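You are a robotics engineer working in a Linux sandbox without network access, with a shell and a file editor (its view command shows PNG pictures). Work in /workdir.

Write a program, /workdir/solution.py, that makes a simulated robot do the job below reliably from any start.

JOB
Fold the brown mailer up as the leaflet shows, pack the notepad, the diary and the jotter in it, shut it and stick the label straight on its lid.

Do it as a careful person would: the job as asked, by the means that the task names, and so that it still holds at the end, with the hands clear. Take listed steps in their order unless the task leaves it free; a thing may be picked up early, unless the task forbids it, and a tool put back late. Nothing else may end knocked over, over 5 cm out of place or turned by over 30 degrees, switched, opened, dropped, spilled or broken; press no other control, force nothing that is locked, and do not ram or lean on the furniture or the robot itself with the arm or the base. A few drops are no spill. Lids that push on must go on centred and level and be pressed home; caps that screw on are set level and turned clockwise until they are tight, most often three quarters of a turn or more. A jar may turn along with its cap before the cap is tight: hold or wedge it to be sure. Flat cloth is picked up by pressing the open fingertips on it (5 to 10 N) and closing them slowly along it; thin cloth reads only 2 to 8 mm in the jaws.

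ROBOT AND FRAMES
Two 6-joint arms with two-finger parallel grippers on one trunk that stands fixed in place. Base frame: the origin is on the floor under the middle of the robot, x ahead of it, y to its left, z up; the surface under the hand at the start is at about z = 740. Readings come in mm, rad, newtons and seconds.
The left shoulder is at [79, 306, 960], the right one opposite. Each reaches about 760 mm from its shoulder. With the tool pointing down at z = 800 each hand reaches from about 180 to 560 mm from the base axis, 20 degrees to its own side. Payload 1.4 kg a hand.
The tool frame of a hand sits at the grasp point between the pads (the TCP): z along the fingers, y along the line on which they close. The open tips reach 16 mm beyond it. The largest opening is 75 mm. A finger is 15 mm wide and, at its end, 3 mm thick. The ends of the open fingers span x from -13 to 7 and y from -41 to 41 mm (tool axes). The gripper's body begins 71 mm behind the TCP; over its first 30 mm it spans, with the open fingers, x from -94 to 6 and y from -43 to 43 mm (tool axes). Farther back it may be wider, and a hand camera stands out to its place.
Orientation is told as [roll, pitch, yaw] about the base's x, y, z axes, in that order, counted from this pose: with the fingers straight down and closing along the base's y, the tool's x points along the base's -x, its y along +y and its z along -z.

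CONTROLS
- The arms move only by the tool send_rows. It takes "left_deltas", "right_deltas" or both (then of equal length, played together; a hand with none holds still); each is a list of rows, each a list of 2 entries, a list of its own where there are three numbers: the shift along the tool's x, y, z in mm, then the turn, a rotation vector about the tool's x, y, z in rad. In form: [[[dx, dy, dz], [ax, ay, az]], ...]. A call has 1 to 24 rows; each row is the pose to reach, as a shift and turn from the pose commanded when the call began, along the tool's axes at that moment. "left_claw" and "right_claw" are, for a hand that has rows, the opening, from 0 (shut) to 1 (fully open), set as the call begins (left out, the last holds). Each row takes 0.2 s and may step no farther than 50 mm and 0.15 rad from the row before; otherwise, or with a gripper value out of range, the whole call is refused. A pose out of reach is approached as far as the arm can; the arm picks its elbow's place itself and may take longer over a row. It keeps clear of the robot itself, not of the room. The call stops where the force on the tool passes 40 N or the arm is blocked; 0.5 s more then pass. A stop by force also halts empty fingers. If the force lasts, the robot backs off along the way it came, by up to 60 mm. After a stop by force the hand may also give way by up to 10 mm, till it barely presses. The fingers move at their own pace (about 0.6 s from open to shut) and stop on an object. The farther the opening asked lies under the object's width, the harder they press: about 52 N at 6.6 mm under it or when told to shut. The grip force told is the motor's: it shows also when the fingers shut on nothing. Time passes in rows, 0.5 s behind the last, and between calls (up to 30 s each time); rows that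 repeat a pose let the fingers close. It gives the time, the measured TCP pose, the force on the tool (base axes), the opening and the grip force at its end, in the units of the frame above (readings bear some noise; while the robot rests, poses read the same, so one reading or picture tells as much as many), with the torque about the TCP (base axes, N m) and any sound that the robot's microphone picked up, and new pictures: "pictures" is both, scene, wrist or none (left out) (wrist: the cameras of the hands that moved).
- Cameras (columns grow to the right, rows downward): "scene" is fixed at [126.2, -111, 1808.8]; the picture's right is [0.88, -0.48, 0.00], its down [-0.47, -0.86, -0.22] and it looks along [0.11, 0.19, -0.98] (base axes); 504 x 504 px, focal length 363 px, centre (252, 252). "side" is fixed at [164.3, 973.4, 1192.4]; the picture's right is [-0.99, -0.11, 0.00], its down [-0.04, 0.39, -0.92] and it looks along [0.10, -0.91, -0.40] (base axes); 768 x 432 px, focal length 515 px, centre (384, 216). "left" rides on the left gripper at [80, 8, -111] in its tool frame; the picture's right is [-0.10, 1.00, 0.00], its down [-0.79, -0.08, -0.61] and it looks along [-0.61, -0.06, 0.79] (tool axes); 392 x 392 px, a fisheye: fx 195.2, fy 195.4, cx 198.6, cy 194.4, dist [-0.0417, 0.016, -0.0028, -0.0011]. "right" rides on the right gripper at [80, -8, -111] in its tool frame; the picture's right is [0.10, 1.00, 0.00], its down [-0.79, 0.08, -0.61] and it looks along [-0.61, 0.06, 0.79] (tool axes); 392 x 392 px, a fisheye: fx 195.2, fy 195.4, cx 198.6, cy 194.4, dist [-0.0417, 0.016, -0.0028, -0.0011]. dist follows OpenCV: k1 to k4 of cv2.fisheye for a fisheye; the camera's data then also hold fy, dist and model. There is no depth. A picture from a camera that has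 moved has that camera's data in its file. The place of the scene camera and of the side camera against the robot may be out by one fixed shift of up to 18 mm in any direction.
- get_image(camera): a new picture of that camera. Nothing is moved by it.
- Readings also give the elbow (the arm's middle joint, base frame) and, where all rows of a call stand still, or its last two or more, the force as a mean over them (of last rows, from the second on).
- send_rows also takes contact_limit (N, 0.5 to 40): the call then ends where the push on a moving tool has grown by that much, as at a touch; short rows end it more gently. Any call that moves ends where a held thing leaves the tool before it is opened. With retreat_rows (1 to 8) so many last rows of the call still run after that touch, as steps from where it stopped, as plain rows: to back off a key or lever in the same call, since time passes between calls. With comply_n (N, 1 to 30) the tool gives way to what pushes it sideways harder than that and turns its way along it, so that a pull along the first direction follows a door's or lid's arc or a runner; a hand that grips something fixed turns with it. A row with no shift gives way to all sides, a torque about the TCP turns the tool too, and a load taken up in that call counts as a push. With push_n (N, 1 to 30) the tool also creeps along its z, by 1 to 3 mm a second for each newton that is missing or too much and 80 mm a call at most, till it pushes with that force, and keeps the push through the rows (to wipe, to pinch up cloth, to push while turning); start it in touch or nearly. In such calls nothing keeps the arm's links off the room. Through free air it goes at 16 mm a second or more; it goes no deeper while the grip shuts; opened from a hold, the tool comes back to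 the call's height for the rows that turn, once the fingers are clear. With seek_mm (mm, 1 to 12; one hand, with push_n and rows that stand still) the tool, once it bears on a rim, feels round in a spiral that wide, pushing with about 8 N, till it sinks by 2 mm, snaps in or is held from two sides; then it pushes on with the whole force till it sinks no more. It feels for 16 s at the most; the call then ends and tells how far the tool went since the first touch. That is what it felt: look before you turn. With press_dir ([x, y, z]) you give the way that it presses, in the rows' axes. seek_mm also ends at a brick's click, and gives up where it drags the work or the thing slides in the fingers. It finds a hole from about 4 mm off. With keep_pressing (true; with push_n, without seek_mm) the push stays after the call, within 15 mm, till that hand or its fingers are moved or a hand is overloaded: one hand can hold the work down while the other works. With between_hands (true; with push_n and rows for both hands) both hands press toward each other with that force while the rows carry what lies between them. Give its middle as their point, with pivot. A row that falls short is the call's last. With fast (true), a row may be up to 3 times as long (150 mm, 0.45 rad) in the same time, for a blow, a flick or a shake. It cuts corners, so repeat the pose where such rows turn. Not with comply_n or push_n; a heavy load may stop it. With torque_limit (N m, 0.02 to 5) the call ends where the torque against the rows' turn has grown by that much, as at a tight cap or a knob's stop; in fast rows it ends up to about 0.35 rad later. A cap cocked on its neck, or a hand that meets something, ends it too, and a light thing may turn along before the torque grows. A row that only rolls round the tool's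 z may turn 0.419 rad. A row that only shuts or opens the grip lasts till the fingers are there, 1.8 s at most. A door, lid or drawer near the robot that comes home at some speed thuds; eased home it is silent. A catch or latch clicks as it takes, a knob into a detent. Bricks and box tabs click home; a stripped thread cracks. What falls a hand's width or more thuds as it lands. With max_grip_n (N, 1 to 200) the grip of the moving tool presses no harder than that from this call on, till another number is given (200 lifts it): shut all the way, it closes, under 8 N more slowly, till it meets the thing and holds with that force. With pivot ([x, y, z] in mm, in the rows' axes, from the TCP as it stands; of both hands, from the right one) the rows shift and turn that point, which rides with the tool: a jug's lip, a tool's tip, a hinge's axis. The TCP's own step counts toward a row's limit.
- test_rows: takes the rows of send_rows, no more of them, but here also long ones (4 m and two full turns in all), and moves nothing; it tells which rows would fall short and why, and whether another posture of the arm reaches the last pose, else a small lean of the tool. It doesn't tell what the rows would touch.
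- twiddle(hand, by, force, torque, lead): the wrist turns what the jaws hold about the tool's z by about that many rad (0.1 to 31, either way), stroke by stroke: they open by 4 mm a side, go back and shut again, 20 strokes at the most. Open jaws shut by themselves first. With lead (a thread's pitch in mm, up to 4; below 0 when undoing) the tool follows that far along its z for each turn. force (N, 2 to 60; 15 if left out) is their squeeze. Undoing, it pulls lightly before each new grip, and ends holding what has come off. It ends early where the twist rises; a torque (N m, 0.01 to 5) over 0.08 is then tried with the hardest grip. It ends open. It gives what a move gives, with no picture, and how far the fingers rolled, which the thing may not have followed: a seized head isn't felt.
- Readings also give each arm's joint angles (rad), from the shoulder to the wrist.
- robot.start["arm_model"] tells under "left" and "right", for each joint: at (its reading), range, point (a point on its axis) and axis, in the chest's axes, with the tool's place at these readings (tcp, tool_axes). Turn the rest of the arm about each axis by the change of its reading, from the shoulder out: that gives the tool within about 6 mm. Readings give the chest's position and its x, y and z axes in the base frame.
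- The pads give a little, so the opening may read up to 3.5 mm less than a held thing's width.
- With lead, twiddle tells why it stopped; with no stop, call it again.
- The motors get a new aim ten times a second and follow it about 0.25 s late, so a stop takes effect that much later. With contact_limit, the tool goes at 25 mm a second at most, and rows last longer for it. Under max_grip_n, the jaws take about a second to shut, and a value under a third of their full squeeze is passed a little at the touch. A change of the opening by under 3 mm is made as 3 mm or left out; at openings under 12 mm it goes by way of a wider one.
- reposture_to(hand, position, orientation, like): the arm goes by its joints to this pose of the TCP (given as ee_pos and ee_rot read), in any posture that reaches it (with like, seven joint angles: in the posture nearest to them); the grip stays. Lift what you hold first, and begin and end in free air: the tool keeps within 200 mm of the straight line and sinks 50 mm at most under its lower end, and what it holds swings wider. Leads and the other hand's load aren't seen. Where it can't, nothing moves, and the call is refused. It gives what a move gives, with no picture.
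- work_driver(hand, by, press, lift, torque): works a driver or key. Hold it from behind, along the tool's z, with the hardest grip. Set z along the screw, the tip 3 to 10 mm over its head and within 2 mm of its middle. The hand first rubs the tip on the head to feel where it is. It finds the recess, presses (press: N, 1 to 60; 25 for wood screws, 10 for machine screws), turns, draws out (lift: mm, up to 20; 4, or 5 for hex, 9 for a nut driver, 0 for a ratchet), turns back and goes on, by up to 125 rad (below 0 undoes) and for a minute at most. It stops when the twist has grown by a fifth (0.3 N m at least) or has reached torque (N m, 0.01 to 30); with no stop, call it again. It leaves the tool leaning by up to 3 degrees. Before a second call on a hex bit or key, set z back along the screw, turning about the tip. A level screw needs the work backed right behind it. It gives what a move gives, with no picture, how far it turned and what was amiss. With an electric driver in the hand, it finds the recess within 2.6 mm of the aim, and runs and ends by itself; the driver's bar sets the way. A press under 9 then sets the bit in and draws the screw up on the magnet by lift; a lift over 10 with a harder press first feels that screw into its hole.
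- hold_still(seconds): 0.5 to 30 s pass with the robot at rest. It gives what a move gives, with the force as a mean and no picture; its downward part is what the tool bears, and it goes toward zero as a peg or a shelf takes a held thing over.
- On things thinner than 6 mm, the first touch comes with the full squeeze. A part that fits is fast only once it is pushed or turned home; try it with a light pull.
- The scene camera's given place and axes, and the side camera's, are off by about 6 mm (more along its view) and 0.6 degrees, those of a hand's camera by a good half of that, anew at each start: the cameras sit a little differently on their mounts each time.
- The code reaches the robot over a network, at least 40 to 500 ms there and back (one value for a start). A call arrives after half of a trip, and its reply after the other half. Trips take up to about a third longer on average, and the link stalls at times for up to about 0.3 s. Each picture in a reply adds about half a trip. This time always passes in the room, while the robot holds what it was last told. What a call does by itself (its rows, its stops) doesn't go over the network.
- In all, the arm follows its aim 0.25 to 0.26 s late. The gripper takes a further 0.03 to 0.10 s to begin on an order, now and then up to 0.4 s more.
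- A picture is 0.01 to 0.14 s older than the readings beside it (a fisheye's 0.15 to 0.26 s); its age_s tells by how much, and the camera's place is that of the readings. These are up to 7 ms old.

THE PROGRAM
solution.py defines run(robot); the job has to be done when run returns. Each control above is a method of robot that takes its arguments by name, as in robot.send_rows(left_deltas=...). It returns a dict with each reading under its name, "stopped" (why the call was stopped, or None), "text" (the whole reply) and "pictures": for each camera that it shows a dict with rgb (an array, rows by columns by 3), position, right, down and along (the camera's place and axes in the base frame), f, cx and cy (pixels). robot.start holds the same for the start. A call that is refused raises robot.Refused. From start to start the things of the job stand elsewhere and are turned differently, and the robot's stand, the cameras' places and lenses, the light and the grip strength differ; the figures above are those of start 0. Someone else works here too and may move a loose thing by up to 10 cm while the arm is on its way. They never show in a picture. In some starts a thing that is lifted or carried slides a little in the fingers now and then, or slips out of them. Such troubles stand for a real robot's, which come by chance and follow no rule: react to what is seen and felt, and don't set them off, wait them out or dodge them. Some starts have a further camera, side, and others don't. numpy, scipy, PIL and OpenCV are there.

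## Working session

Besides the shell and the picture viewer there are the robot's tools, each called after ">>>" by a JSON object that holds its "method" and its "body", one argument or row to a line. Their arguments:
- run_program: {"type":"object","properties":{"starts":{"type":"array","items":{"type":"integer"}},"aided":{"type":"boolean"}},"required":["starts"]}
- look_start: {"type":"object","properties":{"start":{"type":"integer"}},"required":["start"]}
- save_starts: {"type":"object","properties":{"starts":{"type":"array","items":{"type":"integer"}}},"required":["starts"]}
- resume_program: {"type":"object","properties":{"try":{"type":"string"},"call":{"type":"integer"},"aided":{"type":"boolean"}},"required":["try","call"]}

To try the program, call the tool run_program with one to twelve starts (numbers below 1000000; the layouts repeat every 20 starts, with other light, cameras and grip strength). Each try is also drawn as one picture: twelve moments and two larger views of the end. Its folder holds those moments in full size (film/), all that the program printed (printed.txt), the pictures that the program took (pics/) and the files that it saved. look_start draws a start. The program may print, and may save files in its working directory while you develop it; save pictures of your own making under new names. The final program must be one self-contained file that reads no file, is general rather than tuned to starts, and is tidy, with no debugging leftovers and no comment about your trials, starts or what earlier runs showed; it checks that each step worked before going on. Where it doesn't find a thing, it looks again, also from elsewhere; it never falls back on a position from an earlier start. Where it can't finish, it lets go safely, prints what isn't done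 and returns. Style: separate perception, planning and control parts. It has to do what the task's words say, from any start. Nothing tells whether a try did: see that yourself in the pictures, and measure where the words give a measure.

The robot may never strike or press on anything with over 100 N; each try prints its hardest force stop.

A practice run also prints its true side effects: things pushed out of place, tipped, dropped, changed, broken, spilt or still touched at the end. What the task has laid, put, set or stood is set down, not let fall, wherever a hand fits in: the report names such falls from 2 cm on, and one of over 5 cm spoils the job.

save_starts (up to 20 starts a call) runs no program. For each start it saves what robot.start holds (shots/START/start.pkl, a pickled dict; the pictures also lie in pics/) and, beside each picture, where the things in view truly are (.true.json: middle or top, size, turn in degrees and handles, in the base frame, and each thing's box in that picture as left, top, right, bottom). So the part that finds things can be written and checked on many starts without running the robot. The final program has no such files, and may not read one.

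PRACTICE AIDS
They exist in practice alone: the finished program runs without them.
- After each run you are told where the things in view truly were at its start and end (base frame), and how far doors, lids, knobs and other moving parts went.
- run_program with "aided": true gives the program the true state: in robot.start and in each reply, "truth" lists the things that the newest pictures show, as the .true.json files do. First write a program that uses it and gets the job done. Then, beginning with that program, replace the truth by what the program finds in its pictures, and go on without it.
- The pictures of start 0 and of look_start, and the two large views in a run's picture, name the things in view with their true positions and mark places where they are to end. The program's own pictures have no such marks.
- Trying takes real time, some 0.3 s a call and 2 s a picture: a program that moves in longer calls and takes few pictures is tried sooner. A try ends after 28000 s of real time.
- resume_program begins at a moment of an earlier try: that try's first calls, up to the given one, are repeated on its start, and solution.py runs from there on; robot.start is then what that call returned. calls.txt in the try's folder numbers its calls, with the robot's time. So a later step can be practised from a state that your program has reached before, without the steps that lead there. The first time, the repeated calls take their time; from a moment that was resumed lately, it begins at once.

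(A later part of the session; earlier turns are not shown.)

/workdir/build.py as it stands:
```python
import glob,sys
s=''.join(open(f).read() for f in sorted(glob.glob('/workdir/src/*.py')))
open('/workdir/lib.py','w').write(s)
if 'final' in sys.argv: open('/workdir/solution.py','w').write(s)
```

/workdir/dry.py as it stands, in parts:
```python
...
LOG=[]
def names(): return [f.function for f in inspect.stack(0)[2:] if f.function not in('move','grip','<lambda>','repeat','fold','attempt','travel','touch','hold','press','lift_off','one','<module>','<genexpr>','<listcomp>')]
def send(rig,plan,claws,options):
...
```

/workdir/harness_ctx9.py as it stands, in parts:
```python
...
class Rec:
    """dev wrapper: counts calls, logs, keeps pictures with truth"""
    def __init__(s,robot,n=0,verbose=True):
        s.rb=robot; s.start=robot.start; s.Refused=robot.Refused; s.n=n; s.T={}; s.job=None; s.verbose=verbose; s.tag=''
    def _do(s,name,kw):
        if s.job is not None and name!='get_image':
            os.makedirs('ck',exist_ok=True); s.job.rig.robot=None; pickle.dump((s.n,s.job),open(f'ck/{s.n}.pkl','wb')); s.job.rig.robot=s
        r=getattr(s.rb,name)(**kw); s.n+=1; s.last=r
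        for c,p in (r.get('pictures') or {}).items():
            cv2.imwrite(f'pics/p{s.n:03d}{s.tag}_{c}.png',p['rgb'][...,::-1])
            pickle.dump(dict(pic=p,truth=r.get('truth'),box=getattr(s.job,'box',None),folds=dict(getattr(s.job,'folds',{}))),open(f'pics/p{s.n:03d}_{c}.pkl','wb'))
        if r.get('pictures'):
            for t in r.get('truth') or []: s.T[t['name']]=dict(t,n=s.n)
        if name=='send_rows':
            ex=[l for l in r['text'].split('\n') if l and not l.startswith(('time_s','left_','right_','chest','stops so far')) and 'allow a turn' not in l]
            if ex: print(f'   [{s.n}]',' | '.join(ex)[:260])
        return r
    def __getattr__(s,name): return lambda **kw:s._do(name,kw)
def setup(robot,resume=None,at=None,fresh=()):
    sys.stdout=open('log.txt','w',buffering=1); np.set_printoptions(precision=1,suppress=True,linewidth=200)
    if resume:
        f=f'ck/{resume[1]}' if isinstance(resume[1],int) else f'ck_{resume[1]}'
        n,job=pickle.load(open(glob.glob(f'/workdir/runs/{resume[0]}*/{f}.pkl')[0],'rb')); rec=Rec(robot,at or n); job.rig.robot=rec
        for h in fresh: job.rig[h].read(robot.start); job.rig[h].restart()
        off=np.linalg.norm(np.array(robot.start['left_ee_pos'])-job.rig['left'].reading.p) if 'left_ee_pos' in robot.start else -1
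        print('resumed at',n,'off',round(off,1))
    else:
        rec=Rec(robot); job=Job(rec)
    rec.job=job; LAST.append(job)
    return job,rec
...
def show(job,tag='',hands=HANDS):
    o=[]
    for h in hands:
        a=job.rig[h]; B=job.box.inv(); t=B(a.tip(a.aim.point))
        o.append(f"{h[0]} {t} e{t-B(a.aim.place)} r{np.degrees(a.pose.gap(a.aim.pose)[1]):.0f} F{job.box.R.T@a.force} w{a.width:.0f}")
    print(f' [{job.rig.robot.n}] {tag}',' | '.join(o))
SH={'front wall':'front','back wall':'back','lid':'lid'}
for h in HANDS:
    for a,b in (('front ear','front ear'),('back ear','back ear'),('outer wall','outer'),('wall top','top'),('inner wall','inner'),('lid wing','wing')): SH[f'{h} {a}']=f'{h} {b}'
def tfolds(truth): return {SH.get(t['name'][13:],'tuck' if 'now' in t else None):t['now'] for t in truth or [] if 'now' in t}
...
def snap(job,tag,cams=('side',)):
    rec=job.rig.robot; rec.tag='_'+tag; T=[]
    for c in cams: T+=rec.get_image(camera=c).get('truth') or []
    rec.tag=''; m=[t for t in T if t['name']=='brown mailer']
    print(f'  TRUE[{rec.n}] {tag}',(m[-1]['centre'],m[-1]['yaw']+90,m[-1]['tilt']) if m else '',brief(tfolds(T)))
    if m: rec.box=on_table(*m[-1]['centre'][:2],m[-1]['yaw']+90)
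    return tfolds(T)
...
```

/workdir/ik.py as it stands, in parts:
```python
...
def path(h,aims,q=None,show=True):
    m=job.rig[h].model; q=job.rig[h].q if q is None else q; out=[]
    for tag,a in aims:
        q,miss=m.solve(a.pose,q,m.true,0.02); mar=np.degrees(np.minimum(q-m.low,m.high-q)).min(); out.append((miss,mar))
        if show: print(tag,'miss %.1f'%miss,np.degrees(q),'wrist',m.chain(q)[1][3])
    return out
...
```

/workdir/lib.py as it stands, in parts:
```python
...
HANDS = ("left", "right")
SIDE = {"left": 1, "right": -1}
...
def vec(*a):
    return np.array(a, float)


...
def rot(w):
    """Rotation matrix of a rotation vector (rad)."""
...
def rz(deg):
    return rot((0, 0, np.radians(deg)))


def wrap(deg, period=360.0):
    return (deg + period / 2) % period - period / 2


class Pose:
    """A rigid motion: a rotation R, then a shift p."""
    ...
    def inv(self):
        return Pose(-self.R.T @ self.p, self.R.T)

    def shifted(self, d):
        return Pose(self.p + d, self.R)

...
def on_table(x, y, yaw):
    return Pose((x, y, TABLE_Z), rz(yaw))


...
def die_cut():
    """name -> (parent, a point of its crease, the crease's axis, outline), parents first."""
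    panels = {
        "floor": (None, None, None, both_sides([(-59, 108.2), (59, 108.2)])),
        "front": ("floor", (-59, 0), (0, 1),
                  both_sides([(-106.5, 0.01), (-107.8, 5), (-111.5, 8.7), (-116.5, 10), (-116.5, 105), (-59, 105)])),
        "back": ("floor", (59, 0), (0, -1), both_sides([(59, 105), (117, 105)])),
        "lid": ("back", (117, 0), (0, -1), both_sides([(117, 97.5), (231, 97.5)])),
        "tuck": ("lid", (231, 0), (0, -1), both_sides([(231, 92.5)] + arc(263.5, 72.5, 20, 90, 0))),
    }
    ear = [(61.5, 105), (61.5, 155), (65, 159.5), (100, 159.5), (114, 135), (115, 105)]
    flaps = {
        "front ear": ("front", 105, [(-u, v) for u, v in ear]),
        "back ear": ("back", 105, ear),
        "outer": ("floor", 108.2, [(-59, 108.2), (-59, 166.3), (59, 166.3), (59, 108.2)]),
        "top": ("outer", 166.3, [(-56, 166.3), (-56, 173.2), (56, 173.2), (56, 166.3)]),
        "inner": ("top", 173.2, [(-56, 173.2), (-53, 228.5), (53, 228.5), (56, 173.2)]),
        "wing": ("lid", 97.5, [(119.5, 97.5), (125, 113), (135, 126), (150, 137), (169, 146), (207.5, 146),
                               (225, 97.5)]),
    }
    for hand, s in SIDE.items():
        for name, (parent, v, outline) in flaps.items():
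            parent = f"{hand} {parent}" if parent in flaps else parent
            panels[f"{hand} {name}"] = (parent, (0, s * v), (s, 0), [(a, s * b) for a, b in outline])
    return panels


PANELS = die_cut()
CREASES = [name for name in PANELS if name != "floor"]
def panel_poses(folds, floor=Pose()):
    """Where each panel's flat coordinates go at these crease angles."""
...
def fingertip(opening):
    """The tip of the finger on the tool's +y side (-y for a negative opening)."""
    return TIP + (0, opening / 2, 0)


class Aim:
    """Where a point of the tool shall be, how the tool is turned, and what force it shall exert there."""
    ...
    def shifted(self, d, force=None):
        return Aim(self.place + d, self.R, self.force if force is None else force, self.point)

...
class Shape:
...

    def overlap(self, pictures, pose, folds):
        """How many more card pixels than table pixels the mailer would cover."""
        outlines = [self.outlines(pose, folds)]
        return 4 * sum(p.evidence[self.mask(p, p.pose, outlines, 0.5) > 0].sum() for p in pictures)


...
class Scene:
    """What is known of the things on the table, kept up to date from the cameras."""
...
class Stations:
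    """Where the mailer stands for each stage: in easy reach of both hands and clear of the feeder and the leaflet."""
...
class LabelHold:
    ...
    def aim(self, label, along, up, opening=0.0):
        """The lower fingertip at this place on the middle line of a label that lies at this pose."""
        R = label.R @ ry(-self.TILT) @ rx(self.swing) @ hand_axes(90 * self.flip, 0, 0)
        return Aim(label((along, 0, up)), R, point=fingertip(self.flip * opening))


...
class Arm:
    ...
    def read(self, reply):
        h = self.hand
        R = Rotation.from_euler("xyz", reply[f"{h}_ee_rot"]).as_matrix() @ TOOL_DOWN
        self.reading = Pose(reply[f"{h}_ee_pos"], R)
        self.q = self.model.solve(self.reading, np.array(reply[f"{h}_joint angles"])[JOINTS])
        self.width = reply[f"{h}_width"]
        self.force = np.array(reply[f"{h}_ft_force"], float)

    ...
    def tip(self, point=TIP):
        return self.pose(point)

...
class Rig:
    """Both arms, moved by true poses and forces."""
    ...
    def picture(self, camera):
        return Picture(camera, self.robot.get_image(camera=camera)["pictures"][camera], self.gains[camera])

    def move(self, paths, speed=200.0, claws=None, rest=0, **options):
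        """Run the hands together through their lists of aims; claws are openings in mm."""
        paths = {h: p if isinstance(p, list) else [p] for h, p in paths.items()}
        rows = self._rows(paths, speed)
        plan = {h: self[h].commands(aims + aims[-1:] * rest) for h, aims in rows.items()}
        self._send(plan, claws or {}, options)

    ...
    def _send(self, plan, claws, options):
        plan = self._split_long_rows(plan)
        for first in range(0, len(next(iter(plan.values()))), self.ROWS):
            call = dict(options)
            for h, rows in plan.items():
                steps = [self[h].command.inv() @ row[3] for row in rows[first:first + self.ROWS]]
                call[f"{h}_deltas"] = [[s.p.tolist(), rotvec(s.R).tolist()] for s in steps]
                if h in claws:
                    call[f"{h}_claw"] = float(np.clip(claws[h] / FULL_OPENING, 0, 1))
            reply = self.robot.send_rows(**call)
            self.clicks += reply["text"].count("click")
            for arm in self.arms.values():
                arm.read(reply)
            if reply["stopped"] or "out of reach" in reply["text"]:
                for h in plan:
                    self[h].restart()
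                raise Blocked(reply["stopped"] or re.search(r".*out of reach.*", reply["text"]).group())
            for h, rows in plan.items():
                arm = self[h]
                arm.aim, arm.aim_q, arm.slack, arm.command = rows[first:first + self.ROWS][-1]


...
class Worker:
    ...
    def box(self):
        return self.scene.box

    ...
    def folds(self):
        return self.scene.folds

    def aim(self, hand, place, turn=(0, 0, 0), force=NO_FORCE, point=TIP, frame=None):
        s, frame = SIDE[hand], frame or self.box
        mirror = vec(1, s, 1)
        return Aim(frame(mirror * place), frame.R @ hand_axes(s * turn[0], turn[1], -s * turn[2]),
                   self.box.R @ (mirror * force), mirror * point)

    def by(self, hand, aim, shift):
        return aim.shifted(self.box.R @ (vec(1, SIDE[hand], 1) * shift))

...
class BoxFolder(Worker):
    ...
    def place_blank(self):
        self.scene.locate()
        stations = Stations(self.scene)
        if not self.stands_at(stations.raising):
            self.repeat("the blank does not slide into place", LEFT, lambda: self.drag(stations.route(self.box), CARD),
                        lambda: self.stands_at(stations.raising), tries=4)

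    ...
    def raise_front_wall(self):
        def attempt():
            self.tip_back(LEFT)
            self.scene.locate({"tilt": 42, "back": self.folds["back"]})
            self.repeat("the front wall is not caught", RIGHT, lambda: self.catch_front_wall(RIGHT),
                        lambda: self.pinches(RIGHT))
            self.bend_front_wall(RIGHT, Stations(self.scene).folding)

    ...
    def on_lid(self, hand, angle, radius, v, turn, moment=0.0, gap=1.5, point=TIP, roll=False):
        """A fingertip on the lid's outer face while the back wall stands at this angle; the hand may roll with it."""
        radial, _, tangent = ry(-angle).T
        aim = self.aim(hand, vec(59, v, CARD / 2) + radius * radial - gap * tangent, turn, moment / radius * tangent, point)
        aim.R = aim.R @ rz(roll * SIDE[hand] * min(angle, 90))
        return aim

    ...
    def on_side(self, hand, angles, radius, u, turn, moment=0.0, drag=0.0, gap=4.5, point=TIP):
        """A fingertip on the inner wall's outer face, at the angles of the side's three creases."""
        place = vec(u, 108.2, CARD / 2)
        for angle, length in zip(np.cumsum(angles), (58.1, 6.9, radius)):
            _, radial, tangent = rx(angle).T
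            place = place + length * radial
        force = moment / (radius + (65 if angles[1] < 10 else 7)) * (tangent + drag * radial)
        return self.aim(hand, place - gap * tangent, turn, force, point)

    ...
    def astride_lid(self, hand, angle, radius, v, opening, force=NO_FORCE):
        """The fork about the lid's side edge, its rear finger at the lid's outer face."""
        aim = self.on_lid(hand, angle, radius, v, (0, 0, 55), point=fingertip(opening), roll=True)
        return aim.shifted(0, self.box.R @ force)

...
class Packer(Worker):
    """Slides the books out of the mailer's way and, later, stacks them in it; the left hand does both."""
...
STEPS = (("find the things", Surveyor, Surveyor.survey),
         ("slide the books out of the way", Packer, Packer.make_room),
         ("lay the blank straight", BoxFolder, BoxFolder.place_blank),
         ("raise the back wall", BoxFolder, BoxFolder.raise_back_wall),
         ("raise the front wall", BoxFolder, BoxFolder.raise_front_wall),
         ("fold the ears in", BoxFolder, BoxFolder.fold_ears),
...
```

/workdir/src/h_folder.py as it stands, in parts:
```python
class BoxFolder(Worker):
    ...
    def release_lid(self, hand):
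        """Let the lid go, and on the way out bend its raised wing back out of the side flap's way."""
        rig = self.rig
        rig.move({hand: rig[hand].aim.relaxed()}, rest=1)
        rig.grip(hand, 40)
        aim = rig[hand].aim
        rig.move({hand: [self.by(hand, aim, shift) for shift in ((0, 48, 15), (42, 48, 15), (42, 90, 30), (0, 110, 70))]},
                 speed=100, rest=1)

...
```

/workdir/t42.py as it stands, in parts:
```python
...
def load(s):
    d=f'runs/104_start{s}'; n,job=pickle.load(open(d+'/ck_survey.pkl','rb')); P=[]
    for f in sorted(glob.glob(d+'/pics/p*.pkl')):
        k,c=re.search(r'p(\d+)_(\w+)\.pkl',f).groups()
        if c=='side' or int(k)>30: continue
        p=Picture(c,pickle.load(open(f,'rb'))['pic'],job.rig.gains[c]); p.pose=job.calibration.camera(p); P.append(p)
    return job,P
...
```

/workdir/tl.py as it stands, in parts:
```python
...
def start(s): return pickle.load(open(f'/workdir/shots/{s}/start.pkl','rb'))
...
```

```bash
cd /workdir; python3 - <<'E'
f='src/h_folder.py'; s=open(f).read()
s=s.replace('''        aim = self.on_lid(hand, angle, radius, v, (0, 0, 55), point=fingertip(opening), roll=True)
        return aim.shifted(0, self.box.R @ force)''','''        aim = self.on_lid(hand, angle, radius, v, (0, 0, 60), point=fingertip(opening), roll=True)
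        slant = np.interp(self.box.p[1], (30, 150), (0, 22)) * np.interp(angle, (30, 85), (1, 0))
        return Aim(aim.place, rz(slant) @ aim.R, self.box.R @ force, aim.point)''')
open(f,'w').write(s)
E
python3 build.py; python3 dry.py 6 14 0 > o1 & python3 dry.py 17 3 4; wait; cat o1
cat > harness.py <<'E'
import sys,pickle,glob,cv2,os,time,inspect,traceback,numpy as np
import lib
from lib import *
L,R=HANDS
class Job:
    def __init__(s,robot): s.rig=Rig(robot); s.scene=Scene(s.rig); s.offset=Pose(); s.tf={}; s.tb=None
    def __call__(s,W): return W(s.rig,s.scene)
class Rec:
    """dev wrapper: counts calls, logs, keeps pictures with truth"""
    def __init__(s,robot,n=0):
        s.rb=robot; s.start=robot.start; s.Refused=robot.Refused; s.n=n; s.T=[]; s.job=None; s.tag=''
    def _do(s,name,kw):
        if s.job is not None and name!='get_image': dump(s.job,f'ck/{s.n}.pkl')
        r=getattr(s.rb,name)(**kw); s.n+=1; s.last=r
        for c,p in (r.get('pictures') or {}).items():
            cv2.imwrite(f'pics/p{s.n:03d}{s.tag}_{c}.png',p['rgb'][...,::-1])
            pickle.dump(dict(pic=p,truth=r.get('truth'),box=s.job.scene.box,folds=dict(s.job.scene.folds),where=stack()),open(f'pics/p{s.n:03d}_{c}.pkl','wb'))
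        if r.get('pictures'): s.T+=r.get('truth') or []
        if name=='send_rows':
            ex=[l for l in r['text'].split('\n') if l and not l.startswith(('time_s','left_','right_','chest','stops so far')) and 'allow a turn' not in l]
            if ex: print(f'   [{s.n}] {"/".join(stack()[:2])}:',' | '.join(ex)[:170])
        return r
    def __getattr__(s,name): return lambda **kw:s._do(name,kw)
SKIP={'move','grip','<lambda>','repeat','fold','attempt','_send','_do','picture','look','<listcomp>','send','stack','run','go','locate','_locate','flow','<genexpr>','<module>','w','snap','see'}
def stack(): return [f.function for f in inspect.stack(0) if f.function not in SKIP and f.filename.endswith(('lib.py','solution.py'))]
def dump(job,f):
    os.makedirs('ck',exist_ok=True); rec=job.rig.robot; job.rig.robot=None; pickle.dump((rec.n,job),open(f,'wb')); job.rig.robot=rec
J=[]
def setup(robot,resume=None):
    sys.stdout=open('log.txt','w',buffering=1); np.set_printoptions(precision=0,suppress=True,linewidth=200); os.makedirs('pics',exist_ok=True)
    if resume:
        f=f'ck/{resume[1]}' if isinstance(resume[1],int) else f'ck_{resume[1]}'
        n,job=pickle.load(open(glob.glob(f'/workdir/runs/{resume[0]}*/{f}.pkl')[0],'rb')); rec=Rec(robot,n); job.rig.robot=rec
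        print('resumed at',n,'off',round(np.linalg.norm(np.array(robot.start['left_ee_pos'])-job.rig['left'].reading.p),1))
    else:
        rec=Rec(robot); job=Job(rec)
    rec.job=job; J[:]=[job]
    return job
def guard(f):
    def run(robot):
        try: f(robot)
        except Exception as e:
            tb=traceback.extract_tb(e.__traceback__); print('EXC',type(e).__name__,str(e)[:160],[(t.name,t.lineno) for t in tb if t.name not in SKIP][-4:])
            if J:
                try: show(J[0],'at exc'); see(J[0],'exc',('side','scene','left','right'))
                except Exception as e2: print(e2)
        print('END')
    return run
def flow(job,first=0,last=99):
    for i,(name,W,step) in enumerate(STEPS):
        if first<=i<=last:
            print(f'== {i} {step.__name__} @{job.rig.robot.n}'); dump(job,f'ck_{i}.pkl'); step(job(W))
            if i==0: align(job); S=Stations(job.scene); print('  stations',S.raising.p[:2],S.folding.p[:2],S.rolling.p[:2],S.packing.p[:2])
    dump(job,f'ck_{min(last+1,len(STEPS))}.pkl'); print(f'== done @{job.rig.robot.n} cpu {time.process_time():.0f}')
def show(job,tag='',hands=HANDS):
    o=[]; box=job.scene.box or Pose()
    for h in hands:
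        a=job.rig[h]; B=box.inv(); t=B(a.tip(a.aim.point))
        o.append(f"{h[0]} {t} e{t-B(a.aim.place)} F{box.R.T@a.force} w{a.width:.0f}")
    print(f' [{job.rig.robot.n}] {tag}',' | '.join(o).replace('.','').replace('  ',' ').replace('[ ','['))
SH={'front wall':'front','back wall':'back','lid':'lid'}
for h in HANDS:
    for a,b in (('front ear','front ear'),('back ear','back ear'),('outer wall','outer'),('wall top','top'),('inner wall','inner'),('lid wing','wing')): SH[f'{h} {a}']=f'{h} {b}'
def tfolds(truth): return {SH.get(t['name'][13:],'tuck' if 'now' in t else None):t['now'] for t in truth or [] if 'now' in t}
def ab(n): return n if ' ' not in n else n[0].upper()+''.join(w[0] for w in n.split()[1:])
def brief(f): return ' '.join(f"{ab(n)}={a:.0f}" for n,a in sorted(f.items()))
CEN={'back':(88,0),'front':(-87.7,0),'lid':(174.2,0),'tuck':(257,0),'floor':(0,0)}
for h,s in SIDE.items():
    for n,c in (('back ear',(86.7,131)),('front ear',(-86.7,131)),('inner',(0,201.5)),('wing',(175.6,118.5)),('outer',(0,137.4)),('top',(0,169.8))): CEN[f'{h} {n}']=(c[0],s*c[1])
def tstate(T,box,folds):
    seen=tfolds(T); miss=[n for n in CREASES if n not in seen]; obs={}
    for t in T:
        if 'now' in t: obs[SH.get(t['name'][13:],'tuck')]=t
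        if t['name']=='brown mailer': obs['floor']=t
    def st(x): return Pose(box.p+x[:3],rot(x[3:6]*.01)@box.R),dict(seen,**{n:folds.get(n,0)+a for n,a in zip(miss,x[6:])})
    def res(x):
        B,f=st(x); P=panel_poses(f); r=[x[6:]*.01,x[:6]*1e-4]
        for n,t in obs.items():
            r.append((B@P[n])((*CEN[n],1.5))-t['centre']-vec(0,0,.5))
            if n!='floor': r.append(50*((B@P[n]).R@vec(*PANELS[n][2],0)-t['axis']))
        return np.concatenate(r)
    return st(least_squares(res,np.zeros(6+len(miss))).x)
def truth(job,T):
    """true box (model frame, as locate gives it), tilt, roll, folds seen"""
    B,f=tstate(T,job.offset.inv()@job.scene.box,job.tf); B=job.offset@B; v=B.R[:,1]; yaw=np.degrees(np.arctan2(-v[0],v[1]))
    u=rz(-yaw)@B.R[:,0]; tilt=np.degrees(np.arctan2(-u[2],u[0]))
    return on_table(*(B((59,0,1.5))[:2]-rz(yaw)[:2,0]*(59+1.5*np.sin(np.radians(tilt)))),yaw),tilt,np.degrees(np.arcsin(v[2])),f,tfolds(T)
def report(job,T,tag):
    if not tfolds(T): return print('  ',tag,'no truth')
    B,tilt,roll,f,seen=truth(job,T); sc=job.scene; e=B.inv()@sc.box
    ch={n:a for n,a in seen.items() if abs(a-job.tf.get(n,0))>2.5}; job.tf={**job.tf,**seen}
    err={n:sc.folds[n] for n,a in seen.items() if abs(sc.folds[n]-a)>6}
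    if abs(sc.folds['tilt']-tilt)>3: err['tilt']=sc.folds['tilt']
    print(f'  [{job.rig.robot.n}] {tag} ({B.p[0]:.0f},{B.p[1]:.0f},{B.yaw:.0f})'+(f' tilt{tilt:.0f}' if abs(tilt)>2 else '')+(f' roll{roll:.0f}' if abs(roll)>2 else ''),brief(ch),
          (f'ERR({e.p[0]:.0f},{e.p[1]:.0f},{e.yaw:.0f})' if np.linalg.norm(e.p)>2.5 or abs(e.yaw)>1.2 else ''),('THINKS '+brief(err)) if err and tag.startswith('loc') else '',f'm{sc.match:.2f}' if getattr(sc,'match',1)<.33 else '')
def see(job,tag,cams=('side','scene')):
    rec=job.rig.robot; rec.tag='_'+tag; rec.T=[]
    for c in cams:
        if c in job.rig.gains: rec.get_image(camera=c)
    rec.tag=''; report(job,rec.T,tag); return {t['name']:t for t in rec.T}
_loc=Scene.locate
def _locate(sc,*a,**k):
    rec=sc.rig.robot; rec.T=[]; _loc(sc,*a,**k)
    if rec.T: report(rec.job,rec.T,'loc '+stack()[0])
Scene.locate=_locate
def align(job):
    rec=job.rig.robot; T=rec.T[-60:]
    if not T: return
    B,_=tstate(T,job.scene.box,{}); job.offset=job.scene.box@on_table(*B.p[:2],B.yaw).inv(); N={t['name']:t for t in rec.T}
    print('  offset',(job.offset(B.p)-B.p)[:2],round(job.offset.yaw,1),'errs',[thing(job,N,n,p) for n,p in {**job.scene.books,'label':job.scene.label}.items()])
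def thing(job,N,n,p):
    if n not in N: return '?'
    t=N[n]; d=p.p-job.offset(t['centre']); return f"{d[0]:.0f},{d[1]:.0f},{wrap(p.yaw-t['yaw']-job.offset.yaw-90*(n=='label'),180):.0f}"
_sight=Packer.sight
def sight(w,book,*a):
    rec=w.rig.robot; rec.T=[]; before=w.scene.books[book]; r=_sight(w,book,*a); p=w.scene.books[book]
    print(f'  [{rec.n}] {stack()[0]} {book} {p.p[:2]} {p.yaw:.0f} moved {np.linalg.norm(p.p-before.p):.0f} err',thing(rec.job,{t['name']:t for t in rec.T},book,p)); return r
Packer.sight=sight
_pk=Packer.lies_packed
def packed(w,book,layer):
    rec=w.rig.robot; rec.T=[]; r=_pk(w,book,layer); N={t['name']:t for t in rec.T}; t=N.get(book)
    print(f'  [{rec.n}] packed {book}',r,t and (w.box.inv()(rec.job.offset(t['centre'])),round(wrap(t['yaw']-w.box.yaw-90,180)),t['tilt'])); return r
Packer.lies_packed=packed
def label(job,tag,cams=('scene','side','left')):
    t=see(job,tag,cams).get('label'); B=job.scene.box
    print('     label',t and (B.inv()(job.offset(t['centre'])),round(t['yaw']+90-B.yaw,1),t.get('tilt')))
WATCH={}   # function name -> cameras to look with after each move
_mv=Rig._send
def send(rig,plan,claws,options):
    st=stack()
    try: _mv(rig,plan,claws,options)
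    finally:
        hit=[n for n in st if n in WATCH]
        if hit:
            show(rig.robot.job,st[0])
            if WATCH[hit[0]]: see(rig.robot.job,st[0],WATCH[hit[0]])
Rig._send=send
E
cat > solution.py <<'E'
import sys; sys.path.insert(0,'/workdir'); from harness import *
@guard
def run(robot):
    job=setup(robot); flow(job); label(job,'end')
E
cat > lg <<'E'
#!/bin/bash
# lg RUN [tail lines]
for d in /workdir/runs/$1*/; do echo "#### $(basename $d)"; tail -n ${2:-500} $d/log.txt | sed -E 's/ +$//; s/  +/ /g'; done
E
```

```text
17: A(335,80) B(390,140) R(400,20) P(360,15) slid n(314,399)>(300,435) j(627,350)>(495,585) FAIL ['fold_right_wall', 'release_lid', 'move'] the left hand cannot reach [445. 330. 910.] end(360,15)/0 |  [268 calls 34 looks 14s]
3: A(335,125) B(390,95) R(400,15) P(360,55) slid j(511,375)>(510,435) end(400,55)/0 | pry_wingR:dev=-3 [266 calls 36 looks 9s]
4: A(335,0) B(390,80) R(400,0) P(360,0) slid d(557,352)>(495,405) j(635,451)>(525,525) end(360,0)/0 |  [269 calls 35 looks 10s]
6: A(335,100) B(390,150) R(400,35) P(360,35) slid n(228,411)>(285,435) j(546,340)>(525,480) FAIL ['fold_right_wall', 'release_lid', 'move'] the left hand cannot reach [456. 336. 900.] end(360,35)/0 | take_lidL:dev=-3 [267 calls 34 looks 11s]
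14: A(335,75) B(390,135) R(400,10) P(360,10) slid n(290,380)>(285,435) d(402,365)>(405,450) j(539,346)>(525,450) FAIL ['fold_right_wall', 'release_lid', 'move'] the left hand cannot reach [434. 330. 920.] end(360,10)/0 |  [276 calls 34 looks 12s]
0: A(335,50) B(390,105) R(400,0) P(360,0) slid n(237,468)>(270,465) d(304,347)>(405,420) j(506,322)>(525,435) end(400,0)/0 |  [284 calls 36 looks 14s]
```

```bash
cd /workdir; python3 - <<'E'
f='src/h_folder.py'; s=open(f).read()
s=s.replace('''        rig.move({hand: [self.by(hand, aim, shift) for shift in ((0, 48, 15), (42, 48, 15), (42, 90, 30), (0, 110, 70))]},
                 speed=100, rest=1)''','''        rig.move({hand: [self.by(hand, aim, shift) for shift in ((0, 48, 10), (42, 48, 10), (42, 80, 10))]
                  + [self.aim(hand, (60, 190, 150), (-45, 10, 45))]}, speed=100, rest=1)''')
open(f,'w').write(s)
E
python3 build.py; python3 dry.py 6 14 > o1 & python3 dry.py 17; wait; cat o1
```

```text
17: A(335,80) B(390,140) R(400,20) P(360,15) slid n(314,399)>(300,435) j(627,350)>(495,585) end(360,15)/0 |  [269 calls 35 looks 21s]
6: A(335,100) B(390,150) R(400,35) P(360,35) slid n(228,411)>(285,435) j(546,340)>(525,480) end(360,35)/0 | take_lidL:dev=-3 [268 calls 35 looks 15s]
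14: A(335,75) B(390,135) R(400,10) P(360,10) slid n(290,380)>(285,435) d(402,365)>(405,450) j(539,346)>(525,450) end(360,10)/0 |  [277 calls 35 looks 16s]
```

>>> {"method": "run_program", "body": {
  "starts": [15,2,11,4],
  "aided": true
}}

```text
start 15: the program ran to its end; ended at 50 s after 38 calls; force stops 0; side effects: none; picture: runs/105_start15/film.png
truly, at the start (base frame, mm): brown mailer middle [322.0, -11.0, 741.0], turned -82.0 degrees; notepad middle [342.0, 322.0, 748.0], turned -13.0 degrees; brown mailer inside top [326.0, -10.0, 743.0], turned -82.0 degrees; diary middle [472.0, 390.0, 748.0], turned 6.0 degrees; jotter middle [472.0, 270.0, 748.0], turned -127.0 degrees; label middle [506.0, -268.0, 815.0], turned -88.0 degrees; brown mailer front wall middle [235.0, -23.0, 741.0], turned to 0.0 degrees (shut 90.0, open 0.0); brown mailer left inner wall middle [295.0, 189.0, 741.0], turned to 0.0 degrees (shut 90.0, open 0.0); brown mailer right front ear middle [254.0, -153.0, 741.0], turned to -0.0 degrees (shut 90.0, open 0.0); brown mailer right outer wall middle [341.0, -147.0, 741.0], turned to 0.0 degrees (shut 90.0, open 0.0); brown mailer left wall top middle [299.0, 157.0, 741.0], turned to 0.0 degrees (shut 90.0, open 0.0); brown mailer left back ear middle [390.0, 131.0, 741.0], turned to 0.0 degrees (shut 90.0, open 0.0); brown mailer left front ear middle [219.0, 107.0, 741.0], turned to -0.0 degrees (shut 90.0, open 0.0); brown mailer back wall middle [410.0, 1.0, 741.0], turned to -0.0 degrees (shut 90.0, open 0.0); brown mailer left outer wall middle [304.0, 125.0, 741.0], turned to 0.0 degrees (shut 90.0, open 0.0); brown mailer right wall top middle [345.0, -179.0, 741.0], turned to 0.0 degrees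 (shut 90.0, open 0.0)
truly, at the end (base frame, mm): brown mailer middle [322.0, -11.0, 741.0], turned -82.0 degrees; notepad middle [342.0, 322.0, 748.0], turned -13.0 degrees; brown mailer inside top [326.0, -10.0, 743.0], turned -82.0 degrees; diary middle [472.0, 390.0, 748.0], turned 6.0 degrees; jotter middle [472.0, 270.0, 748.0], turned -127.0 degrees; label middle [506.0, -268.0, 815.0], turned -88.0 degrees; brown mailer right inner wall middle [350.0, -211.0, 741.0], turned to 0.0 degrees (shut 90.0, open 0.0); brown mailer left inner wall middle [295.0, 189.0, 741.0], turned to 0.0 degrees (shut 90.0, open 0.0); brown mailer right wall top middle [345.0, -179.0, 741.0], turned to 0.0 degrees (shut 90.0, open 0.0); brown mailer left wall top middle [299.0, 157.0, 741.0], turned to 0.0 degrees (shut 90.0, open 0.0); brown mailer right outer wall middle [341.0, -147.0, 741.0], turned to 0.0 degrees (shut 90.0, open 0.0); brown mailer right front ear middle [254.0, -153.0, 741.0], turned to -0.0 degrees (shut 90.0, open 0.0); brown mailer left outer wall middle [304.0, 125.0, 741.0], turned to 0.0 degrees (shut 90.0, open 0.0); brown mailer left back ear middle [390.0, 131.0, 741.0], turned to 0.0 degrees (shut 90.0, open 0.0); label feeder middle [544.0, -267.0, 777.0], turned -88.0 degrees; brown mailer right back ear middle [426.0, -129.0, 741.0], turned to 0.0 degrees (shut 90.0, open 0.0)
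truly, parts that move: brown mailer front wall turns from 90 (shut) to 0 (open) degrees: 0 at the start, 0 to 0 on the way, 0 at the end; brown mailer left inner wall turns from 90 (shut) to 0 (open) degrees: 0 at the start, 0 to 0 on the way, 0 at the end; brown mailer right front ear turns from 90 (shut) to 0 (open) degrees: -0 at the start, -0 to -0 on the way, -0 at the end; brown mailer right outer wall turns from 90 (shut) to 0 (open) degrees: 0 at the start, 0 to 0 on the way, 0 at the end; brown mailer left wall top turns from 90 (shut) to 0 (open) degrees: 0 at the start, 0 to 0 on the way, 0 at the end; brown mailer left back ear turns from 90 (shut) to 0 (open) degrees: 0 at the start, 0 to 0 on the way, 0 at the end; brown mailer left front ear turns from 90 (shut) to 0 (open) degrees: -0 at the start, -0 to -0 on the way, -0 at the end; brown mailer back wall turns from 90 (shut) to 0 (open) degrees: -0 at the start, -0 to -0 on the way, -0 at the end

start 2: the program ran to its end; ended at 46 s after 38 calls; force stops 0; side effects: none; picture: runs/105_start2/film.png
truly, at the start (base frame, mm): brown mailer middle [403.0, 29.0, 741.0], turned -122.0 degrees; notepad middle [375.0, 424.0, 748.0], turned -41.0 degrees; brown mailer inside top [406.0, 27.0, 743.0], turned -122.0 degrees; diary middle [430.0, 302.0, 748.0], turned 110.0 degrees; jotter middle [638.0, 253.0, 748.0], turned -19.0 degrees; label middle [423.0, -355.0, 815.0], turned -111.0 degrees; brown mailer left front ear middle [400.0, 186.0, 741.0], turned to -0.0 degrees (shut 90.0, open 0.0); label feeder middle [459.0, -369.0, 777.0], turned -111.0 degrees; brown mailer front wall middle [329.0, 76.0, 741.0], turned to 0.0 degrees (shut 90.0, open 0.0); brown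 mailer left outer wall middle [477.0, 145.0, 741.0], turned to -0.0 degrees (shut 90.0, open 0.0); brown mailer left wall top middle [494.0, 172.0, 741.0], turned to 0.0 degrees (shut 90.0, open 0.0); brown mailer left inner wall middle [511.0, 199.0, 741.0], turned to 0.0 degrees (shut 90.0, open 0.0); brown mailer right inner wall middle [295.0, -141.0, 741.0], turned to 0.0 degrees (shut 90.0, open 0.0); brown mailer left back ear middle [546.0, 93.0, 741.0], turned to 0.0 degrees (shut 90.0, open 0.0); brown mailer right wall top middle [312.0, -114.0, 741.0], turned to 0.0 degrees (shut 90.0, open 0.0); brown mailer right front ear middle [259.0, -35.0, 741.0], turned to -0.0 degrees (shut 90.0, open 0.0)
truly, at the end (base frame, mm): brown mailer middle [403.0, 29.0, 741.0], turned -122.0 degrees; notepad middle [375.0, 424.0, 748.0], turned -41.0 degrees; brown mailer inside top [406.0, 27.0, 743.0], turned -122.0 degrees; diary middle [430.0, 302.0, 748.0], turned 110.0 degrees; jotter middle [638.0, 253.0, 748.0], turned -19.0 degrees; label middle [423.0, -355.0, 815.0], turned -111.0 degrees; label feeder middle [459.0, -369.0, 777.0], turned -111.0 degrees; brown mailer left front ear middle [400.0, 186.0, 741.0], turned to -0.0 degrees (shut 90.0, open 0.0); brown mailer right inner wall middle [295.0, -141.0, 741.0], turned to 0.0 degrees (shut 90.0, open 0.0); brown mailer left inner wall middle [511.0, 199.0, 741.0], turned to 0.0 degrees (shut 90.0, open 0.0); brown mailer right wall top middle [312.0, -114.0, 741.0], turned to 0.0 degrees (shut 90.0, open 0.0); brown mailer left wall top middle [494.0, 172.0, 741.0], turned to 0.0 degrees (shut 90.0, open 0.0); brown mailer right back ear middle [406.0, -128.0, 741.0], turned to 0.0 degrees (shut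 90.0, open 0.0); brown mailer left outer wall middle [477.0, 145.0, 741.0], turned to -0.0 degrees (shut 90.0, open 0.0); brown mailer right lid wing middle [488.0, -165.0, 741.0], turned to 0.0 degrees (shut 90.0, open 0.0); brown mailer right outer wall middle [329.0, -87.0, 741.0], turned to -0.0 degrees (shut 90.0, open 0.0)
truly, parts that move: brown mailer left front ear turns from 90 (shut) to 0 (open) degrees: -0 at the start, -0 to -0 on the way, -0 at the end; brown mailer front wall turns from 90 (shut) to 0 (open) degrees: 0 at the start, 0 to 0 on the way, 0 at the end; brown mailer left outer wall turns from 90 (shut) to 0 (open) degrees: -0 at the start, -0 to -0 on the way, -0 at the end; brown mailer left wall top turns from 90 (shut) to 0 (open) degrees: 0 at the start, 0 to 0 on the way, 0 at the end; brown mailer left inner wall turns from 90 (shut) to 0 (open) degrees: 0 at the start, 0 to 0 on the way, 0 at the end; brown mailer right inner wall turns from 90 (shut) to 0 (open) degrees: 0 at the start, 0 to 0 on the way, 0 at the end; brown mailer left back ear turns from 90 (shut) to 0 (open) degrees: 0 at the start, 0 to 0 on the way, 0 at the end; brown mailer right wall top turns from 90 (shut) to 0 (open) degrees: 0 at the start, 0 to 0 on the way, 0 at the end

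start 11: the program ran to its end; ended at 199 s after 146 calls; force stops 1, the hardest at 46 N; side effects: order box is still touched; picture: runs/105_start11/film.png
truly, at the start (base frame, mm): brown mailer middle [311.0, -78.0, 741.0], turned -88.0 degrees; notepad middle [530.0, 156.0, 748.0], turned -173.0 degrees; brown mailer inside top [315.0, -78.0, 743.0], turned -88.0 degrees; diary middle [258.0, 266.0, 748.0], turned 30.0 degrees; jotter middle [434.0, 324.0, 748.0], turned -120.0 degrees; label middle [398.0, -483.0, 815.0], turned -56.0 degrees; brown mailer left inner wall middle [303.0, 124.0, 741.0], turned to 0.0 degrees (shut 90.0, open 0.0); brown mailer left wall top middle [304.0, 92.0, 741.0], turned to 0.0 degrees (shut 90.0, open 0.0); brown mailer left outer wall middle [305.0, 60.0, 741.0], turned to 0.0 degrees (shut 90.0, open 0.0); brown mailer right outer wall middle [316.0, -215.0, 741.0], turned to 0.0 degrees (shut 90.0, open 0.0); brown mailer right back ear middle [403.0, -205.0, 741.0], turned to 0.0 degrees (shut 90.0, open 0.0); brown mailer right wall top middle [318.0, -247.0, 741.0], turned to 0.0 degrees (shut 90.0, open 0.0); brown mailer left back ear middle [392.0, 57.0, 741.0], turned to 0.0 degrees (shut 90.0, open 0.0); brown mailer back wall middle [399.0, -74.0, 741.0], turned to -0.0 degrees (shut 90.0, open 0.0); brown mailer right inner wall middle [319.0, -279.0, 741.0], turned to 0.0 degrees (shut 90.0, open 0.0); brown mailer left front ear middle [219.0, 50.0, 741.0], turned to -0.0 degrees (shut 90.0, open 0.0)
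truly, at the end (base frame, mm): brown mailer middle [309.0, -18.0, 741.0], turned -85.0 degrees; notepad middle [532.0, 279.0, 748.0], turned -172.0 degrees; brown mailer inside top [313.0, -18.0, 743.0], turned -85.0 degrees; diary middle [291.0, 295.0, 748.0], turned 30.0 degrees; jotter middle [434.0, 324.0, 748.0], turned -120.0 degrees; label middle [398.0, -483.0, 815.0], turned -56.0 degrees; brown mailer front wall middle [222.0, -26.0, 742.0], turned to 0.0 degrees (shut 90.0, open 0.0); brown mailer back wall middle [397.0, -10.0, 741.0], turned to -0.0 degrees (shut 90.0, open 0.0); brown mailer right front ear middle [235.0, -156.0, 742.0], turned to 0.0 degrees (shut 90.0, open 0.0); brown mailer right outer wall middle [321.0, -155.0, 741.0], turned to 0.0 degrees (shut 90.0, open 0.0); brown mailer left front ear middle [211.0, 105.0, 742.0], turned to 0.0 degrees (shut 90.0, open 0.0); brown mailer left outer wall middle [297.0, 119.0, 741.0], turned to 0.0 degrees (shut 90.0, open 0.0); brown mailer left lid wing middle [474.0, 115.0, 746.0], turned to 12.2 degrees (shut 90.0, open 0.0); brown mailer right wall top middle [324.0, -187.0, 742.0], turned to -0.0 degrees (shut 90.0, open 0.0); brown mailer left wall top middle [294.0, 151.0, 742.0], turned to -0.0 degrees (shut 90.0, open 0.0); brown mailer right back ear middle [407.0, -141.0, 742.0], turned to 0.1 degrees (shut 90.0, open 0.0)
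truly, parts that move: brown mailer left inner wall turns from 90 (shut) to 0 (open) degrees: 0 at the start, 0 to 0 on the way, -0 at the end; brown mailer left wall top turns from 90 (shut) to 0 (open) degrees: 0 at the start, 0 to 0 on the way, -0 at the end; brown mailer left outer wall turns from 90 (shut) to 0 (open) degrees: 0 at the start, 0 to 0.1 on the way, 0 at the end; brown mailer right outer wall turns from 90 (shut) to 0 (open) degrees: 0 at the start, 0 to 0 on the way, 0 at the end; brown mailer right back ear turns from 90 (shut) to 0 (open) degrees: 0 at the start, 0 to 0.1 on the way, 0.1 at the end; brown mailer right wall top turns from 90 (shut) to 0 (open) degrees: 0 at the start, 0 to 0 on the way, -0 at the end; brown mailer left back ear turns from 90 (shut) to 0 (open) degrees: 0 at the start, 0 to 0 on the way, 0 at the end; brown mailer back wall turns from 90 (shut) to 0 (open) degrees: -0 at the start, -0 to -0 on the way, -0 at the end

start 4: the program ran to its end; ended at 568 s after 383 calls; force stops 0; side effects: order box lid is still touched; order box left dust is still touched; picture: runs/105_start4/film.png
truly, at the start (base frame, mm): brown mailer middle [401.0, 107.0, 741.0], turned -95.0 degrees; notepad middle [380.0, 444.0, 748.0], turned 79.0 degrees; brown mailer inside top [405.0, 107.0, 743.0], turned -95.0 degrees; diary middle [557.0, 352.0, 748.0], turned 38.0 degrees; jotter middle [635.0, 451.0, 748.0], turned 5.0 degrees; label middle [559.0, -234.0, 815.0], turned -109.0 degrees; brown mailer right front ear middle [304.0, -16.0, 741.0], turned to -0.0 degrees (shut 90.0, open 0.0); brown mailer front wall middle [314.0, 115.0, 741.0], turned to 0.0 degrees (shut 90.0, open 0.0); brown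 mailer right outer wall middle [390.0, -30.0, 741.0], turned to 0.0 degrees (shut 90.0, open 0.0); brown mailer right wall top middle [387.0, -62.0, 741.0], turned to 0.0 degrees (shut 90.0, open 0.0); brown mailer right inner wall middle [384.0, -94.0, 741.0], turned to 0.0 degrees (shut 90.0, open 0.0); brown mailer right back ear middle [477.0, -31.0, 741.0], turned to 0.0 degrees (shut 90.0, open 0.0); brown mailer back wall middle [489.0, 100.0, 741.0], turned to -0.0 degrees (shut 90.0, open 0.0); brown mailer left front ear middle [326.0, 245.0, 741.0], turned to -0.0 degrees (shut 90.0, open 0.0); brown mailer left outer wall middle [413.0, 244.0, 741.0], turned to 0.0 degrees (shut 90.0, open 0.0); brown mailer right lid wing middle [566.0, -26.0, 741.0], turned to 0.0 degrees (shut 90.0, open 0.0)
truly, at the end (base frame, mm): brown mailer middle [365.0, -6.0, 741.0], turned -93.0 degrees; notepad middle [365.0, -6.0, 751.0], turned -94.0 degrees; brown mailer inside top [369.0, -7.0, 743.0], turned -93.0 degrees; diary middle [361.0, -9.0, 767.0], turned -92.0 degrees; jotter middle [364.0, -10.0, 783.0], turned -93.0 degrees; label middle [559.0, -234.0, 815.0], turned -109.0 degrees; brown mailer left lid wing middle [425.0, 109.0, 858.0], turned to 4.7 degrees (shut 90.0, open 0.0); brown mailer tuck flap middle [398.0, -8.0, 930.0], turned to 47.9 degrees (shut 90.0, open 0.0); brown mailer left wall top middle [371.0, 99.0, 800.0], turned to 81.0 degrees (shut 90.0, open 0.0); brown mailer lid middle [420.0, -10.0, 857.0], turned to 1.0 degrees (shut 90.0, open 0.0); brown mailer left inner wall middle [371.0, 95.0, 772.0], turned to 98.2 degrees (shut 90.0, open 0.0); brown mailer left outer wall middle [371.0, 102.0, 771.0], turned to 89.6 degrees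 (shut 90.0, open 0.0); brown mailer left front ear middle [338.0, 101.0, 769.0], turned to 89.5 degrees (shut 90.0, open 0.0); brown mailer back wall middle [423.0, -10.0, 771.0], turned to 91.3 degrees (shut 90.0, open 0.0); brown mailer right lid wing middle [413.0, -128.0, 858.0], turned to 0.2 degrees (shut 90.0, open 0.0); brown mailer front wall middle [306.0, -3.0, 770.0], turned to 89.5 degrees (shut 90.0, open 0.0)
truly, parts that move: brown mailer right front ear turns from 90 (shut) to 0 (open) degrees: -0 at the start, -78.8 to 169 on the way, 89.5 at the end; brown mailer front wall turns from 90 (shut) to 0 (open) degrees: 0 at the start, 0 to 161.9 on the way, 89.5 at the end; brown mailer right outer wall turns from 90 (shut) to 0 (open) degrees: 0 at the start, 0 to 90.4 on the way, 89.6 at the end; brown mailer right wall top turns from 90 (shut) to 0 (open) degrees: 0 at the start, 0 to 98.1 on the way, 80 at the end; brown mailer right inner wall turns from 90 (shut) to 0 (open) degrees: 0 at the start, 0 to 111.3 on the way, 99.2 at the end; brown mailer right back ear turns from 90 (shut) to 0 (open) degrees: 0 at the start, 0 to 172 on the way, 89.5 at the end; brown mailer back wall turns from 90 (shut) to 0 (open) degrees: -0 at the start, -0 to 92.2 on the way, 91.3 at the end; brown mailer left front ear turns from 90 (shut) to 0 (open) degrees: -0 at the start, -78.8 to 171.9 on the way, 89.5 at the end
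```

```bash
cd /workdir; ./lg 105
```

```text
#### 105_start11
== 0 survey @0
 offset [-2. 5.] 0.4 errs ['-3,-0,1', '-1,1,-0', '1,-1,-1', '-0,1,2']
 stations [315. 0.] [390. 0.] [400. 0.] [360. 0.]
== 1 make_room @38
 [41] slide_one diary [252. 271.] 30 moved 0 err -2,1,0
 [51] slide_one diary [284. 301.] 31 moved 2 err -3,2,1
 [54] slide_one notepad [523. 161.] 7 moved 1 err -4,-1,-1
 [67] slide_one notepad [525. 285.] 8 moved 0 err -3,-1,-0
== 2 place_blank @67
 [70] loc place_blank (309,-73,3)
 [82] loc place_blank (310,-22,5)
 [94] loc place_blank (312,-6,5)
== 3 raise_back_wall @94
 [101] loc pry_wing (312,-6,5)
 [111] loc raise_back_wall (312,-6,5) Lw=12
 [115] press/hold: right hand out of reach, approached as far as the arm can: row 7 (row 7: the arm would meet the robot's body; short by 6.0 mm and 0.017 rad)
 [119] back_off/raise_back_wall: right hand out of reach, approached as far as the arm can: row 1 (row 1: the arm would meet the robot's body; short by 20.0 mm and 0.0 rad)
 [122] loc raise_back_wall (315,-4,5) ERR(-1,-3,0)
 [124] touch/hold: stopped in row 2 (right hand): the force on the tool passed its limit at 46 N (the readings are from after the stop); the commanded pose is now the measured one
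 [131] loc raise_back_wall (301,-20,6)
 [135] press/hold: right hand out of reach, approached as far as the arm can: row 7 (row 7: the arm would meet the robot's body; short by 12.0 mm and 0.035 rad)
 [139] back_off/raise_back_wall: right hand out of reach, approached as far as the arm can: row 1 (row 1: the arm would meet the robot's body; short by 20.0 mm and 0.0 rad)
 [142] loc raise_back_wall (307,-13,6)
EXC Failed the back crease does not stay folded [('raise_back_wall', 1378)]
 [142] at exc l [183 189 131] e[2 2 1] F[0 -1 -3] w75 | r [-29 -1 1] e[0 0 0] F[-3 -4 19] w0
 [146] exc (307,-13,6)
END
#### 105_start15
== 0 survey @0
EXC Blocked the right hand cannot reach [ 480. -300. 940.] [('survey', 1314), ('look_round', 1326), ('route', 1051)]
 [34] at exc l [38 337 199] e[0 1 -1] F[-4 -0 -2] w0 | r [-57 -318 199] e[-1 -1 -1] F[-5 2 -2] w0
 [38] exc (322,-11,8) ERR(9,2,0)
END
#### 105_start2
== 0 survey @0
EXC Blocked the left hand cannot reach [480. 300. 940.] [('survey', 1314), ('look_round', 1326), ('route', 1051)]
 [34] at exc l [-220 213 202] e[-1 -1 2] F[1 -1 -1] w0 | r [123 -350 202] e[-2 -0 2] F[-2 0 -2] w0
 [38] exc (403,29,-32) ERR(-9,-0,1)
END
#### 105_start4
== 0 survey @0
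 offset [-2. -4.] -0.3 errs ['1,1,0', '-3,-0,-1', '-8,-3,-5', '-1,2,1']
 stations [335. 0.] [390. 75.] [400. 0.] [360. 0.]
== 1 make_room @38
 [41] slide_one diary [549. 345.] 36 moved 5 err -8,-3,-1
 [51] slide_one diary [503. 407.] 37 moved 8 err -4,0,-1
 [54] slide_one jotter [629. 439.] 6 moved 5 err -6,-7,1
 [64] slide_one jotter [530. 531.] 7 moved 8 err -4,-2,1
== 2 place_blank @64
 [67] loc place_blank (399,103,-5)
 [78] loc place_blank (341,23,2)
 [89] loc place_blank (335,7,3)
== 3 raise_back_wall @89
 [96] loc pry_wing (335,7,3)
 [106] loc raise_back_wall (335,7,3) Lw=14
 [118] loc raise_back_wall (338,9,2) back=45
== 4 raise_front_wall @118
 [123] loc raise_front_wall (339,8,3) tilt43
 [129] loc raise_front_wall (340,8,3) tilt42
 [134] loc bend_front_wall (340,5,4) front=99
 [138] loc bend_front_wall (394,72,4) front=88
 [145] loc raise_front_wall (394,72,5) front=51
 [156] loc raise_front_wall (395,73,4) front=90 Lfe=-41 Rfe=-41
== 5 fold_ears @156
 [162] loc fold_ears (395,73,4) front=82 Lfe=89
 [168] loc fold_ears (395,72,5) back=31 Lbe=90
 [175] loc fold_ears (395,72,5) front=89
 [180] loc fold_ears (395,72,5)
 [186] loc fold_ears (394,72,5) Rfe=87
 [192] loc fold_ears (394,72,5) Rbe=89
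== 6 fold_right_wall @192
 [202] loc fold_right_wall (391,80,5) back=34 THINKS front=84
 [213] loc fold_right_wall (391,80,5) Ro=38 THINKS front=84
 [221] loc fold_right_wall (391,80,6) back=91 Lw=3 THINKS front=84 Lw=16
 [226] loc fold_right_wall (389,80,5) THINKS Lw=16
 [233] lock_side/fold_right_wall: heard: click, click
 [240] loc fold_right_wall (390,81,4) back=86 Lw=7 Ri=100 Ro=90 Rt=81
== 7 fold_left_wall @240
 [254] lock_side/fold_left_wall: heard: click, click
 [261] loc fold_left_wall (401,-1,-3) Li=98 Lo=90 Lt=81
 [269] loc fold_left_wall (366,-4,-1) back=89
== 8 pack @269
 [272] fetch notepad [380. 442.] 79 moved 1 err 0,2,-0
 [274] fetch notepad [380. 443.] 79 moved 1 err ?
 [283] loc stow (366,-4,-1)
 [291] packed notepad True (array([-2., 2., 11.]), 0, 0)
 [294] fetch diary [503. 408.] 36 moved 1 err -3,1,-2
 [296] fetch diary [504. 409.] 36 moved 1 err ?
 [304] loc stow (364,-4,-1)
 [312] packed diary True (array([-3., -1., 27.]), 1, 0)
 [315] fetch jotter [530. 532.] 7 moved 1 err -4,-1,1
 [317] fetch jotter [531. 533.] 5 moved 2 err ?
 [325] loc stow (364,-4,-1) THINKS Lt=74
 [333] packed jotter True (array([-3., -3., 43.]), 1, 0)
== 9 fold_flaps @333
 [336] loc fold_flaps (364,-4,-1) THINKS Lt=71
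 [343] loc fold_flaps (363,-4,-0) Lw=4 THINKS Lt=68
 [357] loc fold_flaps (385,-9,-1) lid=3 tuck=4 THINKS Lt=64
 [371] loc fold_flaps (373,-9,-3) tuck=46 ERR(-0,3,0) THINKS Lt=63
 [379] loc fold_flaps (362,-10,-4) ERR(0,3,-0) THINKS Lt=63
EXC Failed the tuck crease does not stay folded [('fold_flaps', 1830)]
 [379] at exc l [54 82 105] e[0 -3 -7] F[-1 0 10] w2 | r [53 3 215] e[4 -4 0] F[-1 -1 -1] w63
 [383] exc (363,-10,-4) ERR(-0,4,-0)
END
```

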